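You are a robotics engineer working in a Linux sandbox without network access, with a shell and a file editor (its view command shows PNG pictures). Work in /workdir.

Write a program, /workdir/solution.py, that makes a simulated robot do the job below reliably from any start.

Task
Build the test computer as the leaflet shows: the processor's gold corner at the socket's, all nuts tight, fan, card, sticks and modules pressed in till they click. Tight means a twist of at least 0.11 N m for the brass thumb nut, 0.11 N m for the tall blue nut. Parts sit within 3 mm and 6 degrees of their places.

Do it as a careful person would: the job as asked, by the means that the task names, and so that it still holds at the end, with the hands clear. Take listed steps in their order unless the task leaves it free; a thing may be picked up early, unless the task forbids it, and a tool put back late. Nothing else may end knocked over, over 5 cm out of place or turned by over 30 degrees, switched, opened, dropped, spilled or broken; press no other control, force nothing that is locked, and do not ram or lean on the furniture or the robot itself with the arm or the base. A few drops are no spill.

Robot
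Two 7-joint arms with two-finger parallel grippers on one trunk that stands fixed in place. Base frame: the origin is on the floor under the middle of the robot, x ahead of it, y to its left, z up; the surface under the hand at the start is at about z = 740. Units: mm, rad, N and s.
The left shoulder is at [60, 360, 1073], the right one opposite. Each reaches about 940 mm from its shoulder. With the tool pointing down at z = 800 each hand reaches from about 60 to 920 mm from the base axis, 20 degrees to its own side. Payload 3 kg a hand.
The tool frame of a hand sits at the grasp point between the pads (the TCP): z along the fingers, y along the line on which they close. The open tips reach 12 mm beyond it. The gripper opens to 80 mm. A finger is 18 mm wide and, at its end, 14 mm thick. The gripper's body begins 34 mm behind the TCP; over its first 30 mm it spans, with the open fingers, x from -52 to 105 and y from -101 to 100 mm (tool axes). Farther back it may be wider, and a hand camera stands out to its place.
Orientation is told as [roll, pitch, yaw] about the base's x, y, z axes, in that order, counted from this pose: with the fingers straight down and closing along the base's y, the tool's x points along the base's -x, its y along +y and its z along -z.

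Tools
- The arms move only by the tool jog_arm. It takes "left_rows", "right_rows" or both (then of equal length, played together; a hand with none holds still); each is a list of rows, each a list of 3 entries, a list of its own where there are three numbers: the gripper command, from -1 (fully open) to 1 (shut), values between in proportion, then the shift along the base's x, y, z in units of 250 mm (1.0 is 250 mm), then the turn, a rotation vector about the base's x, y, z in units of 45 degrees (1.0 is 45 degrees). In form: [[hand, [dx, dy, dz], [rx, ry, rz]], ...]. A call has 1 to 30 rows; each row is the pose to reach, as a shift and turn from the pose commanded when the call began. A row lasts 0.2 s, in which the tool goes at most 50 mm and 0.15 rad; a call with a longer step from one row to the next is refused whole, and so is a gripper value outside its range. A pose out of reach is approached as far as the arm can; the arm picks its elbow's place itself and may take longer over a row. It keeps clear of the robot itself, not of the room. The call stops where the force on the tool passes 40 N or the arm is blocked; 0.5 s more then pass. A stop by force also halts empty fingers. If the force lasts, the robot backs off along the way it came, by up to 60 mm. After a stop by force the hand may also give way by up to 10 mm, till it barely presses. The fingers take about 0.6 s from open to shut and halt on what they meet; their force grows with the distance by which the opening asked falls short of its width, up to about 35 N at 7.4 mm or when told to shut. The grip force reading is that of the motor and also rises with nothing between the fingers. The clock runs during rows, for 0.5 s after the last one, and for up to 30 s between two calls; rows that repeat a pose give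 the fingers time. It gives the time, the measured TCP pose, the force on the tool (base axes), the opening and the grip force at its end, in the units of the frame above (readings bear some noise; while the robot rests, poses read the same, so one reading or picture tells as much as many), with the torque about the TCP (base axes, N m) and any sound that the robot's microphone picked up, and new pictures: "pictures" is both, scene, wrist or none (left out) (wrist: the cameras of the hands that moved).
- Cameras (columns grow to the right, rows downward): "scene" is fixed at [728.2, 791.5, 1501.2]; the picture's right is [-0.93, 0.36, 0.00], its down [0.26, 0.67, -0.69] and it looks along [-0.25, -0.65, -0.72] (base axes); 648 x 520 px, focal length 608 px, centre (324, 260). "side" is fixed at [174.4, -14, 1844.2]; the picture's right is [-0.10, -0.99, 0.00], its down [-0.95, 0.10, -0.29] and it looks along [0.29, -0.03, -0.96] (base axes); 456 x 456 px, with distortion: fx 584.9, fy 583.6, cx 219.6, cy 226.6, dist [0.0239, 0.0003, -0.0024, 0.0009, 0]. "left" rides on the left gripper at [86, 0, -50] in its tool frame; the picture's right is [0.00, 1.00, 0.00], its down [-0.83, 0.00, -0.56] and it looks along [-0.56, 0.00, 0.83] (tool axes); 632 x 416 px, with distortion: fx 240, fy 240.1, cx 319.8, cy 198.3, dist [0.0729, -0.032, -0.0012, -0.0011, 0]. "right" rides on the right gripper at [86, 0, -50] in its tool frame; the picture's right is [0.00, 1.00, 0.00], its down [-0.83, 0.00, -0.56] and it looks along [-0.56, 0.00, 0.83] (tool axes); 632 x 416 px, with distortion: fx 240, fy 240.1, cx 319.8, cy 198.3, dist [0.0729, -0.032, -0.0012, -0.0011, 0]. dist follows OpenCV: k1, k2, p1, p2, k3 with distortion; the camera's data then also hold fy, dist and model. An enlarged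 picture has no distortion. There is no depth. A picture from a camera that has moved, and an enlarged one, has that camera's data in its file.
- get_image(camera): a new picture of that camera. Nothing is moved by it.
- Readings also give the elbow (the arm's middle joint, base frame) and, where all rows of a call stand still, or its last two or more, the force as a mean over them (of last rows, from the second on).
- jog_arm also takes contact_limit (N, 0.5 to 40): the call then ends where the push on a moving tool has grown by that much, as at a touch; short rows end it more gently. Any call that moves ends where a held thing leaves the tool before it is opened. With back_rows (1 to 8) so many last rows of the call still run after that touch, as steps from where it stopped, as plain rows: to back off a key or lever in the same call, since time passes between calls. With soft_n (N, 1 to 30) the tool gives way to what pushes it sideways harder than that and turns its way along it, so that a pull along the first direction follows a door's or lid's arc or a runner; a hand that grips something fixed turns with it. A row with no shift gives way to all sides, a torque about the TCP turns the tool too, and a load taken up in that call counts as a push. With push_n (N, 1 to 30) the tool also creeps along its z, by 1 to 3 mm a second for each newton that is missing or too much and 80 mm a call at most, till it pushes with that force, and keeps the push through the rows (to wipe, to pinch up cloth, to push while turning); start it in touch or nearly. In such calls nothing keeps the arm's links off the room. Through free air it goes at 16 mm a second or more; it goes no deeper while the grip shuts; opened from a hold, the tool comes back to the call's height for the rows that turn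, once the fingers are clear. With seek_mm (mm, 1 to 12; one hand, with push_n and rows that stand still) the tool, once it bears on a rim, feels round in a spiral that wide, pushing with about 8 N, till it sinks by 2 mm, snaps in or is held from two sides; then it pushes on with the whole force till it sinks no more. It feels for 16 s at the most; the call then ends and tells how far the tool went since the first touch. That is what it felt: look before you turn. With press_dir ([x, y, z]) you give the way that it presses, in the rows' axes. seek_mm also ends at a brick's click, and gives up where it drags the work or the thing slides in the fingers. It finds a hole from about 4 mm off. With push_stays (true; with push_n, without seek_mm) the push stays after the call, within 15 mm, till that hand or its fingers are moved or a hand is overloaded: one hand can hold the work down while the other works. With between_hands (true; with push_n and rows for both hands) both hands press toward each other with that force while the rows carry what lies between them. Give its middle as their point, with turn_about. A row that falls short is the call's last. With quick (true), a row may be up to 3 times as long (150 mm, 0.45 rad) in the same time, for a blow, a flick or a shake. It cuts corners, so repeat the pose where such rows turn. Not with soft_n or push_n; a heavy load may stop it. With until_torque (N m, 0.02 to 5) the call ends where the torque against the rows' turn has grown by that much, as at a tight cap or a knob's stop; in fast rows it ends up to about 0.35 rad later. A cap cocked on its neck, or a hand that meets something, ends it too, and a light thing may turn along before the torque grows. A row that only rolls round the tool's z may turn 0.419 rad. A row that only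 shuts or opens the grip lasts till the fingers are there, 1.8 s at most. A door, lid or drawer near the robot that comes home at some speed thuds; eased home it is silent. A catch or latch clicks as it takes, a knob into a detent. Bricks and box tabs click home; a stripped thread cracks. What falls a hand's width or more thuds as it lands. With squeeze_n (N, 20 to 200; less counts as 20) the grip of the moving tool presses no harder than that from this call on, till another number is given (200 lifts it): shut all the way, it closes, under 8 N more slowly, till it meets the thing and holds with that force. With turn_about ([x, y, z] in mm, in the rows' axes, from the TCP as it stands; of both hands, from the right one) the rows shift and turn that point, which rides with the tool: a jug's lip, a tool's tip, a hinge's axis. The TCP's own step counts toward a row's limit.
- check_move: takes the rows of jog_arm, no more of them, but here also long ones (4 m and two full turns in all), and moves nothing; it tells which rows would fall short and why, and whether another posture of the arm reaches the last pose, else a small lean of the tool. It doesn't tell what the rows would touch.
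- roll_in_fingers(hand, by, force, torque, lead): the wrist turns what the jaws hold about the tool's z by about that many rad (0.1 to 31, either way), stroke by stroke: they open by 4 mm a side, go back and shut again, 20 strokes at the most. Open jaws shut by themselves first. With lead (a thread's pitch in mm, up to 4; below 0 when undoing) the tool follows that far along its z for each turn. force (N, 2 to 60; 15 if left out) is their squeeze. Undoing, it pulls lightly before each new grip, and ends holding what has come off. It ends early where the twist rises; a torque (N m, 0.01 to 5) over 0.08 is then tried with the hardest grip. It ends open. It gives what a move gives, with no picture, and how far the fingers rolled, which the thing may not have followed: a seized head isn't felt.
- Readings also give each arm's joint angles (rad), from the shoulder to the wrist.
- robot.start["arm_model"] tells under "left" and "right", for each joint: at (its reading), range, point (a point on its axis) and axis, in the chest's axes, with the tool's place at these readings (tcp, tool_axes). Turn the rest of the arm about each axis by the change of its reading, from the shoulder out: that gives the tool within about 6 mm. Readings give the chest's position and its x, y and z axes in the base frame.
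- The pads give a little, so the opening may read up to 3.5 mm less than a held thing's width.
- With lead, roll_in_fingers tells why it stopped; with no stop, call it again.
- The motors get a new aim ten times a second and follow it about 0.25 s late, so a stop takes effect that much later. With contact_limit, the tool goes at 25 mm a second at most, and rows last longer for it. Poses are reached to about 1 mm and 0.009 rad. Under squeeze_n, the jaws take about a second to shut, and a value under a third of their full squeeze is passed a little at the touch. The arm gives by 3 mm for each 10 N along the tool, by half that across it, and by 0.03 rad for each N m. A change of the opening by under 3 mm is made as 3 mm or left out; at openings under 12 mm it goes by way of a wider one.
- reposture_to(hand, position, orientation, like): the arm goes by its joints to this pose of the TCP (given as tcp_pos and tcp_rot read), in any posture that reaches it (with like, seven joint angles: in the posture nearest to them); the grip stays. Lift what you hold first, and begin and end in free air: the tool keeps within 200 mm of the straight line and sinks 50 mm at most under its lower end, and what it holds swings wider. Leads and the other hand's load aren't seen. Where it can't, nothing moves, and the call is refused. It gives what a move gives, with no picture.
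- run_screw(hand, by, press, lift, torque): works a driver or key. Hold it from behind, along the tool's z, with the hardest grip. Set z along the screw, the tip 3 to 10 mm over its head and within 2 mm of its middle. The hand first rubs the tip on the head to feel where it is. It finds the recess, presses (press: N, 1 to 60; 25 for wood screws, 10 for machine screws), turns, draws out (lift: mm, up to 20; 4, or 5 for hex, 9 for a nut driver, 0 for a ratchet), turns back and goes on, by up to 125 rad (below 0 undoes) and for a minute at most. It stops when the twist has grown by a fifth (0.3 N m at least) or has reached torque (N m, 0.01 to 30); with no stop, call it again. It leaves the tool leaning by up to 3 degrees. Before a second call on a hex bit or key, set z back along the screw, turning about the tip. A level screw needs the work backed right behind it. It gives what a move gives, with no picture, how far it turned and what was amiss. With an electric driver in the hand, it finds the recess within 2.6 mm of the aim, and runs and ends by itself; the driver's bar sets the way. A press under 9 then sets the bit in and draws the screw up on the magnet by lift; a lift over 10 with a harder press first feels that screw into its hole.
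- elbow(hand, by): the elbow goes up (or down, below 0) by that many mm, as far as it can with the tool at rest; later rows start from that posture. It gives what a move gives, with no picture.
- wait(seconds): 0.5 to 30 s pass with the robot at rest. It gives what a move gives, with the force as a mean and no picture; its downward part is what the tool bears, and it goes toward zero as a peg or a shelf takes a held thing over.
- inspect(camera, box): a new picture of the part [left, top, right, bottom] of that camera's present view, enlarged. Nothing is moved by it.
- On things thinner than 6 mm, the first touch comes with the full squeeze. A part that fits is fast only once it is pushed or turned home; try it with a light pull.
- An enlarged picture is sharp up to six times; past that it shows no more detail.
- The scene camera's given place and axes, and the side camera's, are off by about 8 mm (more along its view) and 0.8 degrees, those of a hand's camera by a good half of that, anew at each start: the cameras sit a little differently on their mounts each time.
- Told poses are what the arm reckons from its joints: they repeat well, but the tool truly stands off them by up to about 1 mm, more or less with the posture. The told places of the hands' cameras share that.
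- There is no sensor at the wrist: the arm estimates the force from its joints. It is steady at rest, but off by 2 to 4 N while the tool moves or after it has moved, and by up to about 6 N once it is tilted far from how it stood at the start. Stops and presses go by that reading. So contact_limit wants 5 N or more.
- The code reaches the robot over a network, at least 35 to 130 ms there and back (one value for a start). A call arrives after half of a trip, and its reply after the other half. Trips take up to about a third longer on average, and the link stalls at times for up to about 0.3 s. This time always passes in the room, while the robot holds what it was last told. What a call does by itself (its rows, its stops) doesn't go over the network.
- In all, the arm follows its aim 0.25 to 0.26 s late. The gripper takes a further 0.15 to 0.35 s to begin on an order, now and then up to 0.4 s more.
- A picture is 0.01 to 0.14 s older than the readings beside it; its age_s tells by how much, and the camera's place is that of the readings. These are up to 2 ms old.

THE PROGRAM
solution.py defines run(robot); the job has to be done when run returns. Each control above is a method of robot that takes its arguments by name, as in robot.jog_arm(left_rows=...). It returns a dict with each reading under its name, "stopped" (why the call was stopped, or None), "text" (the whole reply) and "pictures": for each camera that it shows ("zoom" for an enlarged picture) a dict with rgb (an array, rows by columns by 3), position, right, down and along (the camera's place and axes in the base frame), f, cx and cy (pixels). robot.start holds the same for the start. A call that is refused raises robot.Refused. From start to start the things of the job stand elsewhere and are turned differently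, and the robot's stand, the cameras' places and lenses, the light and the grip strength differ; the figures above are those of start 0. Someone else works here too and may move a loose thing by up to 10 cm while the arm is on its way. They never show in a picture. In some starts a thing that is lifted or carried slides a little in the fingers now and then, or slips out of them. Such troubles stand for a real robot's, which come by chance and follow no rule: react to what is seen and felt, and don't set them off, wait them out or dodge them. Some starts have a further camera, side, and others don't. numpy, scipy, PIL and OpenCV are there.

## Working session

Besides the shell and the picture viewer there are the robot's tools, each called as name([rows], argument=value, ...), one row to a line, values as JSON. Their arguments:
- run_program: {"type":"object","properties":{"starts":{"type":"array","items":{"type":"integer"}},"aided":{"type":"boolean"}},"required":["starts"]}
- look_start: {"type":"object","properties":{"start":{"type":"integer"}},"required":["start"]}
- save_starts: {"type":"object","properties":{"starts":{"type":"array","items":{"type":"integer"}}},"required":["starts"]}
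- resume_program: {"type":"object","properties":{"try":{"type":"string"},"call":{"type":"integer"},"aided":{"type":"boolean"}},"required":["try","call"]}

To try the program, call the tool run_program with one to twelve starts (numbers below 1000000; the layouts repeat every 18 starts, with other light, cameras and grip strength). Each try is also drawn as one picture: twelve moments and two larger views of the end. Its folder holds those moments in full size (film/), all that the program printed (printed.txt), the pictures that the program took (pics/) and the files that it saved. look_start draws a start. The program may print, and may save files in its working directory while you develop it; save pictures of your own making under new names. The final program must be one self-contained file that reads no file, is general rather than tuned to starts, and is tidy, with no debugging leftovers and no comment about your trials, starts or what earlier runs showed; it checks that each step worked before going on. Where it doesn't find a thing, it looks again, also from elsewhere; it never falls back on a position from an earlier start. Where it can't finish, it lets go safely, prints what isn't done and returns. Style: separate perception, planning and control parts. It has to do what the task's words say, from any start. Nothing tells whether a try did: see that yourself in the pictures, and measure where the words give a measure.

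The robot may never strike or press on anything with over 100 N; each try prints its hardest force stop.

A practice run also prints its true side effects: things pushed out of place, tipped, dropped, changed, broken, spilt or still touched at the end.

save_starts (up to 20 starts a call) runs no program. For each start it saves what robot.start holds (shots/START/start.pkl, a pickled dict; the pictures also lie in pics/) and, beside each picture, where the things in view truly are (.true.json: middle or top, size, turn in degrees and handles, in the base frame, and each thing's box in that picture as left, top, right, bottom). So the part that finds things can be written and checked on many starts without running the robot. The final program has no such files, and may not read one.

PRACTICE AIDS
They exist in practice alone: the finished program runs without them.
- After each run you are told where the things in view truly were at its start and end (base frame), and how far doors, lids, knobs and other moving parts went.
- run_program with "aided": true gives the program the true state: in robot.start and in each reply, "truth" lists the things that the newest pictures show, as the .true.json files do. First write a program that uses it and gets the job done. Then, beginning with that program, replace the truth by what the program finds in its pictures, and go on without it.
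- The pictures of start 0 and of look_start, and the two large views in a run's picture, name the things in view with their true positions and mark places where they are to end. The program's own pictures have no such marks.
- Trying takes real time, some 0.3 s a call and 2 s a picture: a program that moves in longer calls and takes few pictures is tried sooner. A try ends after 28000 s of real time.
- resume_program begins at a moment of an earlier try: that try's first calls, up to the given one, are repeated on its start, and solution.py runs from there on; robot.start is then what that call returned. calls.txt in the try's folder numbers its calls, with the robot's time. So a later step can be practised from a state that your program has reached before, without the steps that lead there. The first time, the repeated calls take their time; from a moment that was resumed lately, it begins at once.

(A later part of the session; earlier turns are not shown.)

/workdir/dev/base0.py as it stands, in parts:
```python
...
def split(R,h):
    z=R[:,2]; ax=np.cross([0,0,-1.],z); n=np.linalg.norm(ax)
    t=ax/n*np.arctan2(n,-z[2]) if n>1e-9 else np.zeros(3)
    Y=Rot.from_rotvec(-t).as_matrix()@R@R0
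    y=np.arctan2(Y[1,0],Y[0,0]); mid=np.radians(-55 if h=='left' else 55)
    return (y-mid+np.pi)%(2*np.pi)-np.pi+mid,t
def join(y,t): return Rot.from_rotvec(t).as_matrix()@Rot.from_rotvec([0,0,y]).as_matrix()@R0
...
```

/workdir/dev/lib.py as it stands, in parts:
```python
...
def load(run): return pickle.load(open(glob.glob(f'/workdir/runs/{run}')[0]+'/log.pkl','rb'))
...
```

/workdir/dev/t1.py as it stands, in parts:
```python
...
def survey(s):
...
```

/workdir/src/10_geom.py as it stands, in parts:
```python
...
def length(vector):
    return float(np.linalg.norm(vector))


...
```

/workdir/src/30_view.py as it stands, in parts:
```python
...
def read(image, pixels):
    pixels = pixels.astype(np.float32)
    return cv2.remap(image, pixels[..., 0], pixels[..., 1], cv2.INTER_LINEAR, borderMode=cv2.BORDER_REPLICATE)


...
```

View /workdir/start0/pics/000_scene.png

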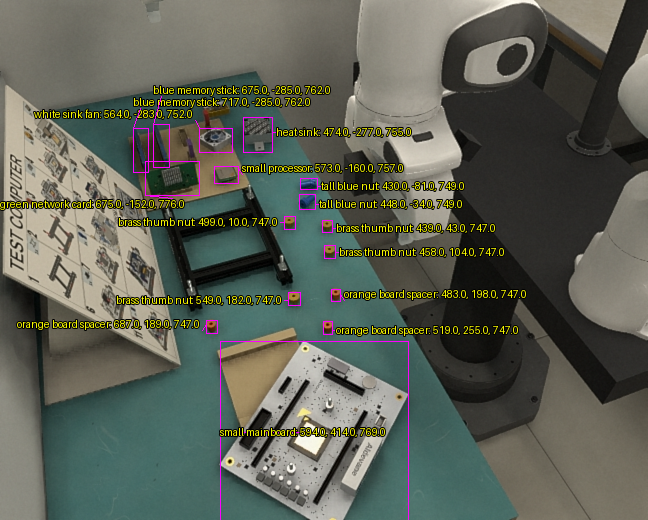

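```bash
cd /workdir; cat > dev/lay.py <<'E'
exec(open('/workdir/dev/t1.py').read().split("if __name__")[0])
for s in range(36,54):
    V,truth=survey(s); T={}
    for t in truth: T.setdefault(t['name'],[]).append(t)
    if s==36: print(truth[0]); print(list(T))
    out=[]
    for n,ts in T.items():
        k=[a for a in('mainboard','spacer','brass','blue nut','sink fan','heat sink','yellow','frame','processor') if a in n]
        if not k: continue
        u=[]
        for t in ts:
            if all(length(np.array(t['centre'])-q['centre'])>3 for q in u): u.append(t)
        out.append(k[0][:5]+' '+' '.join(f"({t['centre'][0]:.0f},{t['centre'][1]:.0f}"+(f" y{t['yaw']+90:.0f}" if k[0] not in('spacer','brass','frame','processor') else '')+(f" t{t['tilt']:.0f}" if t['tilt']>2 else '')+')' for t in u))
    print(s%18,*sorted(out))
E
OMP_NUM_THREADS=1 python3 dev/lay.py
```

```text
{'name': 'small mainboard', 'centre': [594.0, 414.0, 769.0], 'size': [212.0, 170.0, 31.0], 'yaw': 40.0, 'tilt': 6, 'foot_top_z': [740.0, 797.0]}
['small mainboard', 'orange board spacer', 'small processor', 'heat sink', 'brass thumb nut', 'tall blue nut', 'white sink fan', 'blue memory stick', 'green network card']
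0 blue  (430,-81 y74 t81) (448,-34 y-58 t81) brass (549,182) (439,43) (458,104) (499,10) heat  (474,-277 y-12) mainb (594,414 y130 t6) proce (573,-160) sink  (564,-283 y207) space (519,255) (687,189) (483,198)
1 blue  (466,-64 y-20) (462,-150 y175 t81) brass (447,271) (469,164) (464,20) (506,41) heat  (548,-500 y159) mainb (542,294 y204 t7) proce (573,-210) sink  (572,-297 y9) space (570,160) (439,121) yello (623,-370 y0)
2 blue  (499,-122 y-12 t81) (482,-179 y221 t81) brass (559,161) (485,51) (428,-22) (484,102) heat  (464,-296 y269) mainb (699,326 y9 t10) proce (574,-211) sink  (571,-314 y4) space (495,168) (468,384) (430,31) (515,222)
3 blue  (448,-56 y22) (422,-146 y261 t81) brass (443,108) (457,69) (409,60) (455,-9) heat  (417,-283 y49) mainb (484,242 y80) proce (523,-210) sink  (520,-300 y0) space (677,195) (553,365) (407,341)
4 blue  (466,41 y211 t81) (524,-103 y81 t81) brass (601,200) (511,40) (499,175) (560,98) heat  (513,-330 y199) mainb (658,381 y250) proce (623,-160) sink  (622,-226 y-8) space (674,184) (560,170) (482,265) (807,385)
5 blue  (502,-46 y129 t81) (510,-99 y124 t81) brass (471,164) (466,128) (519,82) (535,15) heat  (510,-237 y101) mainb (582,303 y-71 t6) proce (623,-160) sink  (620,-250 y0) space (637,204) (557,412) (524,385) (610,451)
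6 blue  (451,-181 y45 t81) (365,-121 y166 t81) brass (504,94) (457,48) (446,-36) (415,43) heat  (408,-328 y215) mainb (454,246 y179 t6) proce (523,-260) sink  (524,-376 y-3) space (568,76) (404,114) (669,200) (383,6)
7 blue  (462,-149 y125 t81) (404,-156 y180 t81) brass (389,-23) (392,23) (449,27) (417,-87) heat  (411,-292 y5) mainb (517,312 y-20 t6) proce (528,-259) sink  (495,-368 y167) space (399,89) (693,225) (546,96)
8 blue  (538,-131 y-28 t81) (598,-181 y108 t81) brass (567,227) (524,73) (582,-121) (599,-71) heat  (574,-272 y179) mainb (738,298 y183) proce (674,-213) sink  (665,-309 y2) space (593,97) (541,351) (549,-62)
9 blue  (460,-129 y269 t81) (474,-216 y-69 t81) brass (480,39) (471,-85) (526,83) (494,-26) heat  (468,-356 y169) mainb (581,295 y-64) proce (575,-260) sink  (571,-326 y-3) space (459,115) (525,176) (534,126)
10 blue  (538,-187 y156 t81) (587,-312 y82 t81) brass (683,43) (546,-130) (602,-32) (590,-177) heat  (558,-427 y180) mainb (740,210 y88) proce (673,-310) sink  (671,-378 y0) space (597,26) (626,264) (611,70) (553,-62)
11 blue  (447,31 y5) (390,-49 y-61 t81) brass (480,211) (400,48) (455,85) (389,-2) heat  (473,-421 y98) mainb (537,365 y219) proce (522,-161) sink  (492,-238 y-19) space (713,328) (440,237) yello (580,-374 y80 t101)
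12 blue  (556,-30 y165 t81) (530,-157 y33 t81) brass (499,139) (606,152) (504,4) (506,63) heat  (508,-360 y11) mainb (619,321 y167 t11) proce (623,-210) sink  (623,-296 y-5) space (482,307) (536,162) yello (673,-370 y0)
13 blue  (456,-76 y200 t81) (443,-134 y91 t81) brass (509,67) (465,60) (504,-18) (489,-131) heat  (466,-242 y163) mainb (541,238 y-86 t7) proce (573,-210) sink  (564,-337 y196) space (467,395) (421,15) (632,146) (485,132)
14 blue  (601,-60 y265 t81) (585,-193 y197 t81) brass (557,25) (601,66) (600,-4) (539,-70) heat  (564,-420 y99) mainb (745,339 y176 t8) proce (673,-210) sink  (675,-305 y6) space (615,377) (592,342) (540,183) (576,407)
15 blue  (555,29 y29) (498,-76 y89 t81) brass (558,-40) (631,136) (492,57) (510,1) heat  (510,-349 y182) mainb (536,302 y-11 t6) proce (623,-210) sink  (604,-310 y141) space (552,213) (752,157) (705,130)
16 blue  (392,-78 y221 t81) (456,-86 y241 t81) brass (502,179) (456,76) (398,39) (407,-15) heat  (444,-196 y6) mainb (540,478 y46 t4) proce (523,-160) sink  (525,-264 y-5) space (447,398) (417,127) (680,253) (560,178)
17 blue  (547,-29 y203 t81) (496,-149 y-41 t81) brass (499,208) (490,87) (495,-54) (554,93) heat  (521,-254 y190) mainb (617,428 y235 t7) proce (623,-160) sink  (612,-265 y3) space (642,190) (476,325) (552,347) (559,169)
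```

View /workdir/v/s0.png

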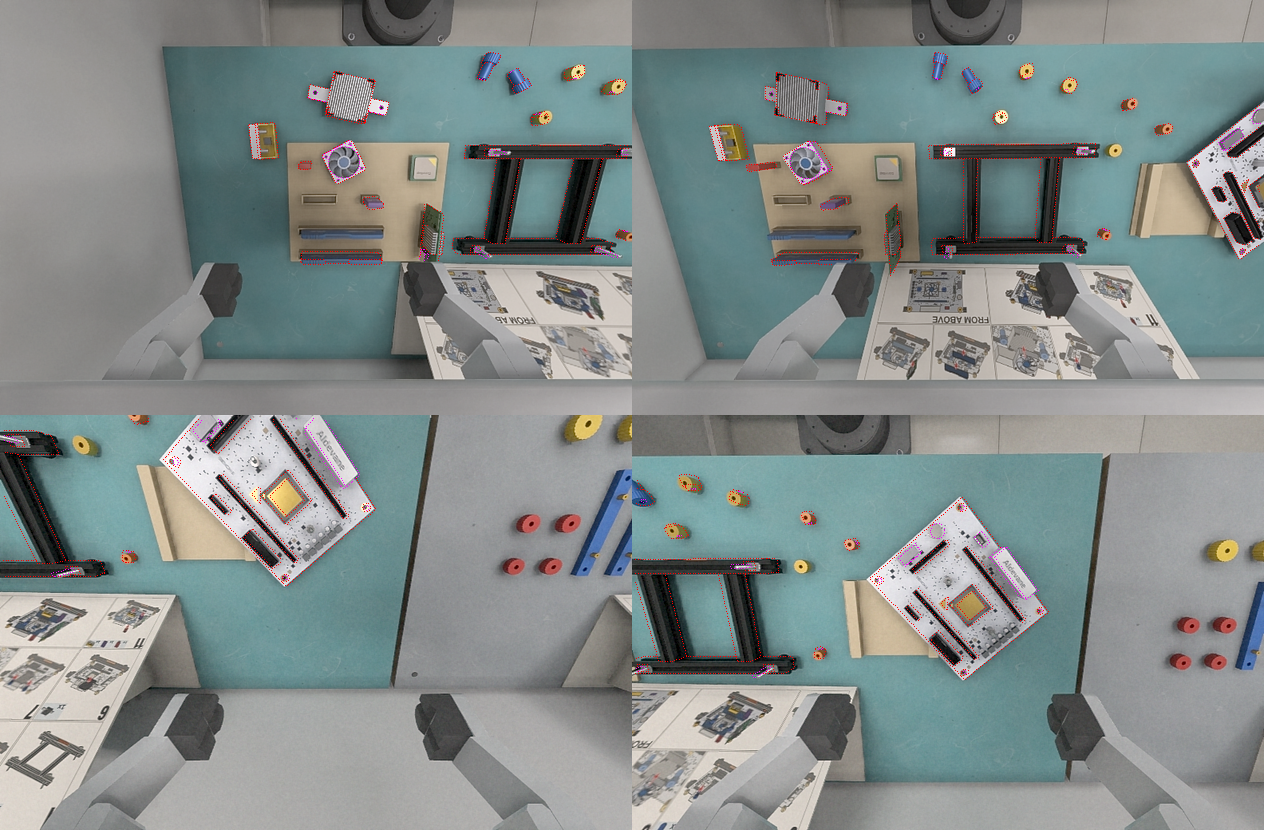

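```bash
cd /workdir; grep -E "=====|above|seat |contact=6|contact=28|push_n|heard" runs/016_start0/log.txt | cut -c1-190; echo; grep -E "=====|above|seat |push_n|heard" runs/017_start0/log.txt | cut -c1-260
```

```text
[3] ===== processor
[15] r  10r g0 contact=6 > 622.4 11.3 799.3 | 0.0 -0.1 -0.1 | F 1 -1 2 T -0.12 -0.15 0.09 w 38.8 35 row 10: TOUCH
[15] above [-0.21 0.22 -0.6 ]
[18] seat [ 0.04 -18.58 5.61 0.09 1.01 -0.04]
[18] ===== heat sink
[30] r  9r g0 contact=6 > 623.9 11.4 817.0 | -0.1 0.2 90.3 | F 0 -1 2 T 0.09 -0.34 -0.12 w 55.7 35 row 9: TOUCH
[30] above [0.14 0.04 0.4 ]
[33] seat [ 0.43 -18.13 10.67 -0.14 0.17 0.26]
[33] ===== fan
[45] r  10r g0 contact=6 > 623.5 11.2 837.7 | 0.0 0.0 90.0 | F 1 -1 4 T 0.04 -0.03 0.06 w 49.1 35 row 10: TOUCH
[45] above [ 0.37 -0.48 4.6 ]
[46] r  9r g0 contact=28 > 623.9 12.0 836.2 | 0.2 -0.2 90.0 | F 0 -1 3 T 0.07 0.07 0.05 w 49.1 35 heard: snap | row 9: TOUCH
[46] above [0.77 0.32 3.1 ]
[50] seat [ -0.67 -17.35 36.37 0.01 0.06 -0.05]
[50] ===== memory stick
[62] r  10r g0 contact=6 > 670.4 10.4 820.4 | 0.3 0.2 90.3 | F 0 -1 2 T 0.04 -0.27 0.04 w 5.9 35 row 9: TOUCH
[62] above [ 0.58 -0.34 7.4 ]
[63] r  9r g0 contact=28 > 670.7 10.8 819.6 | 0.4 -0.1 89.8 | F -0 -1 4 T 0.00 -0.15 0.03 w 5.8 35 row 9: TOUCH
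[63] above [0.88 0.06 6.6 ]
[67] seat [ 45.37 -17.19 4.81 -1.45 0.2 -0.04]
[67] ===== memory stick
[79] r  9r g0 contact=6 > 576.5 11.7 819.9 | -0.2 0.1 90.3 | F -0 -0 1 T -0.07 -0.40 -0.13 w 5.9 35 row 8: TOUCH
[79] above [-0.36 0.07 7.2 ]
[80] r  9r g0 contact=28 > 576.2 12.5 818.6 | -0.6 0.3 90.0 | F -2 -2 5 T -0.08 -0.27 -0.06 w 5.9 36 row 9: TOUCH
[80] above [-0.66 0.87 5.9 ]
[84] seat [-45.57 -16.43 4.25 -0.03 0.52 0.24]
[84] ===== network card
[96] r  9r g0 contact=6 > 623.9 105.9 846.4 | 0.7 -0.2 0.2 | F 1 -0 2 T -0.02 -0.15 0.13 w 13.0 35 row 8: TOUCH
[96] above [ 0.52 -0.49 8.98]
[97] r  9r g0 contact=28 > 623.9 106.6 846.2 | 0.7 -0.2 0.2 | F 1 0 2 T -0.01 -0.17 0.13 w 13.0 35 row 9: TOUCH
[97] above [0.52 0.21 8.78]
[101] seat [ 1.48 75.19 -0.36 -2.68 -1.41 0.2 ]
[101] ===== red module
[113] r  10r g0 contact=6 > 693.3 76.1 832.1 | -0.1 0.0 0.6 | F 3 -0 2 T -0.01 -0.03 -0.07 w 17.3 35 row 8: TOUCH
[113] above [0.14 0.11 9.5 ]
[114] r  9r g0 contact=28 > 694.0 76.3 825.5 | 0.2 0.2 0.5 | F -2 -4 19 T -0.21 0.34 -0.02 w 17.3 35 heard: snap
[114] above [0.84 0.31 2.9 ]
[118] seat [71.17 45.68 0.99 -0.62 2.05 -0.54]
[118] ===== purple module
[130] r  9r g0 contact=6 > 553.7 60.2 829.5 | 0.0 0.2 -0.3 | F 0 -1 3 T -0.14 -0.11 0.14 w 21.3 35 row 9: TOUCH
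[130] above [0.04 0.22 2.59]
[131] r  9r g0 contact=28 > 553.9 59.6 827.9 | 0.3 -0.2 0.0 | F 0 -1 3 T -0.11 -0.09 0.21 w 21.3 35 heard: snap | row 8: TOUCH
[131] above [ 0.24 -0.38 0.99]
[135] seat [-71.33 29.72 5.33 -0.04 0.45 -0.13]

[4] ===== memory stick
[21] above [-0. 0.28 2.9 ]
[22] r  2r g0 push_n=30 seek_mm=3 > 669.4 11.4 815.5 | -0.4 0.1 90.0 | F 2 -1 0 T -0.13 -0.02 0.12 w 5.9 35 the right went: [-0.5, 0.1, -1.1] | heard: snap | row 2: SANK/HELD
[22] above [-0.1 0.58 1.4 ]
[25] seat [ 46.57 -17.1 3.58 0.64 0.15 0.37]
[25] ===== memory stick
[42] above [0.11 0.55 3. ]
[45] r  10r g0 push_n=30 > 578.6 11.2 814.3 | -0.3 -0.2 90.4 | F -10 -9 31 T -0.29 0.05 -0.07 w 5.9 35 heard: snap
[45] above [-0.09 -0.35 1.4 ]
[48] seat [-45.54 -16.59 2.21 1.8 -0.5 -0.1 ]
[48] ===== network card
[68] above [-0.53 -0.49 7.53]
[69] r  2r g0 push_n=30 seek_mm=3 > 623.6 106.4 842.1 | -2.3 -1.1 0.7 | F 0 -2 1 T 0.14 -0.20 0.11 w 13.0 35 the right went: [-0.8, 2.8, -3.2] | row 2: SANK/HELD
[69] above [-0.93 2.81 3.83]
[72] seat [-0.59 76.18 3.59 -0.59 -0.41 0.07]
[72] ===== red module
[92] above [ 0.14 -0.23 7.5 ]
[95] r  10r g0 push_n=30 > 695.9 76.6 823.3 | 0.3 -0.6 0.2 | F -8 -6 30 T -0.39 0.05 0.13 w 17.3 35 heard: snap
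[95] above [1.84 0.47 0.9 ]
[98] seat [70.74 45.68 2.09 -0.46 4.45 0.03]
[98] ===== purple module
[118] above [ 0.42 -0.63 6.25]
[119] r  2r g0 push_n=30 seek_mm=3 > 555.9 59.9 827.4 | 0.1 -0.9 0.4 | F -1 -0 4 T -0.08 -0.23 0.03 w 21.3 35 the right went: [1.4, 0.6, -5.0] | heard: snap | row 2: SANK/HELD
[119] above [1.82 0.37 1.45]
[122] seat [-70.5 30.46 3.61 0.22 1.18 0.64]
```

```bash
cd /workdir; sed -n '/\[163\]/,$p' runs/015_start0/log.txt | grep -v view | cut -c1-170 | awk 'NR<14 || NR>42' | head -70; python3 - <<'E'
import pickle
s=pickle.load(open('/workdir/shots/0/start.pkl','rb'))
for k in('left','right'): print(k,{a:b for a,b in s['arm_model'][k].items()})
E
```

```text
[163] l  3r g0  > 547.9 127.1 801.8 | 0.2 0.1 40.0 | F -1 3 -2 T -0.08 0.14 -0.10 w 17.0 35 
[164] l  12r g0 until_t=0.3 > 548.7 127.6 801.5 | 0.0 0.0 -140.1 | F -2 4 -2 T -0.20 0.06 0.06 w 17.0 35 
[165] l  1r g26  > 548.3 126.5 802.5 | 0.0 0.0 -140.1 | F 0 1 -2 T -0.12 0.11 -0.03 w 26.0 0 
[166] l  8r g26  > 549.5 126.9 802.4 | -0.2 0.1 40.4 | F -2 3 -1 T -0.33 -0.18 0.01 w 26.0 0 
[167] l  1r g0  > 548.6 127.5 802.0 | 0.0 0.1 39.8 | F -4 5 -0 T -0.27 -0.06 -0.10 w 17.0 35 
[168] l  12r g0 until_t=0.3 > 547.4 126.7 801.6 | -0.1 -0.2 -140.3 | F -3 3 1 T -0.32 0.04 0.00 w 17.0 35 
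[169] l  1r g26  > 548.7 126.5 802.1 | 0.0 -0.1 -140.2 | F -1 2 -1 T -0.29 0.02 0.00 w 26.0 0 
[170] l  8r g26  > 549.2 126.5 801.2 | 0.0 0.1 40.5 | F 1 2 -1 T -0.34 0.28 0.11 w 26.0 0 
[171] fit nut [547.65 126.54 786.14 0. 0. 0. ] d [-0.95 -0.38 -0.66 0. 0. 0. ] 0.55
[171] height 1.9469905157652647
[172] l  1r g26  > 548.7 126.8 802.0 | 0.0 0.1 39.9 | F 0 2 -2 T -0.22 0.12 -0.01 w 26.0 0 
[173] l  3r g0  > 548.0 127.6 801.5 | 0.1 0.1 40.0 | F -2 4 -1 T -0.18 0.13 0.04 w 17.0 36 
[174] l  12r g0 until_t=0.3 > 547.8 127.4 801.1 | -0.2 0.0 -140.3 | F -4 2 -2 T -0.18 -0.12 -0.05 w 17.0 35 
[202] l  1r g0  > 548.5 127.6 799.3 | 0.1 -0.2 -6.2 | F -3 4 -2 T -0.02 -0.11 -0.03 w 17.5 35 
[203] l  1r g0  > 548.7 127.6 799.3 | -0.2 0.1 -9.1 | F -0 3 -2 T -0.06 -0.12 -0.13 w 17.2 35 
[204] l  1r g0  > 548.6 127.5 799.3 | -0.1 0.3 -11.8 | F -3 5 -2 T -0.25 -0.11 0.02 w 17.0 35 
[205] l  1r g0  > 548.8 127.4 799.3 | 0.0 0.1 -14.6 | F -2 4 -2 T -0.23 0.08 0.30 w 17.0 35 
[206] l  1r g0  > 548.6 127.4 799.3 | 0.0 -0.2 -17.7 | F -0 6 -2 T -0.27 0.03 0.36 w 17.0 34 
[207] l  1r g0  > 548.6 127.4 799.3 | 0.1 -0.1 -20.6 | F -4 7 -2 T -0.31 -0.17 0.34 w 17.0 35 
[208] l  1r g0  > 548.6 127.3 799.3 | 0.1 0.1 -23.3 | F -3 7 -2 T -0.39 0.01 0.32 w 17.0 35 
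[209] l  1r g0  > 548.7 127.2 799.3 | -0.1 -0.1 -26.7 | F 0 6 -3 T -0.28 -0.07 0.28 w 17.2 36 
[210] l  1r g0  > 548.4 127.3 799.3 | 0.0 0.0 -29.8 | F 0 5 -2 T -0.24 0.02 0.26 w 17.4 35 
[211] l  1r g0  > 548.8 126.9 799.3 | 0.1 0.1 -32.9 | F -0 6 -1 T -0.16 0.16 0.26 w 17.7 34 
[212] l  1r g0  > 548.5 127.0 799.3 | 0.1 0.2 -36.1 | F 1 5 -0 T -0.19 0.17 0.28 w 17.8 35 
[213] l  1r g0  > 548.4 126.7 799.4 | -0.1 -0.1 -39.3 | F 1 4 -3 T -0.21 0.07 0.17 w 18.0 35 
[214] l  3r g26  > 548.4 126.7 799.4 | -0.1 -0.2 -39.3 | F -1 1 0 T -0.27 0.08 -0.06 w 26.0 0 
[215] l  2r g26  > 548.4 125.5 880.4 | -0.1 -0.2 -39.8 | F -0 1 -4 T -0.17 0.04 0.03 w 26.0 0 
[216] l  9r g26  > 627.9 35.4 904.9 | -0.3 15.0 -0.2 | F -2 2 -2 T -0.23 -0.06 0.06 w 26.0 0 
[217] fit board [623.78 31.12 782.51 0.05 0.08 0.18] d [-1.16 -0.11 0.16 -0.02 -0.02 -0.04] 0.88
left {'at': [0.06877, -0.36634, 0.07522, 2.61223, 0.03456, 0.8957, 0.11816], 'range': [[-2.86234, 2.86234], [-1.72788, 1.72788], [-2.86234, 2.86234], [0.10472, 3.03687], [-2.86234, 2.86234], [-0.57596, 3.12414], [-3.64774, 2.07694]], 'point': [[60.0, 360.0, 0.0], [60.0, 360.0, 0.0], [-52.9, 367.8, 295.0], [23.3, 356.3, 324.5], [371.7, 312.3, 148.7], [371.7, 312.3, 148.7], [459.0, 302.0, 41.6]], 'axis': [[0.0, 0.0, -1.0], [0.0686, 0.9976, 0.0], [0.3574, -0.0246, -0.9336], [0.1385, 0.99, 0.0269], [-0.7749, 0.0914, 0.6254], [0.1171, 0.9931, -0.0001], [0.0006, 0.0, 1.0]], 'slides': [False, False, False, False, False, False, False], 'tcp': [459.0, 302.0, -58.4], 'tool_axes': [[-1.0, -0.0008, 0.0006], [-0.0008, 1.0, 0.0], [-0.0006, 0.0, -1.0]]}
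right {'at': [0.17541, 0.1597, 0.07959, 1.82352, -0.01326, 1.16099, 0.26128], 'range': [[-2.86234, 2.86234], [-1.72788, 1.72788], [-2.86234, 2.86234], [0.10472, 3.03687], [-2.86234, 2.86234], [-0.57596, 3.12414], [-3.64774, 2.07694]], 'point': [[60.0, -360.0, 0.0], [60.0, -360.0, 0.0], [109.5, -351.2, 312.0], [188.3, -330.6, 298.9], [560.6, -233.0, 220.8], [560.6, -233.0, 220.8], [645.4, -210.4, 113.6]], 'axis': [[0.0, 0.0, 1.0], [-0.1745, 0.9847, 0.0], [0.1565, 0.0277, 0.9873], [-0.2512, 0.9679, 0.0126], [0.8857, 0.2351, -0.4004], [-0.2564, 0.9666, 0.0004], [-0.0021, -0.0001, -1.0]], 'slides': [False, False, False, False, False, False, False], 'tcp': [645.2, -210.4, 13.6], 'tool_axes': [[-1.0, 0.0019, 0.0021], [0.0019, 1.0, -0.0001], [-0.0021, -0.0001, -1.0]]}
```

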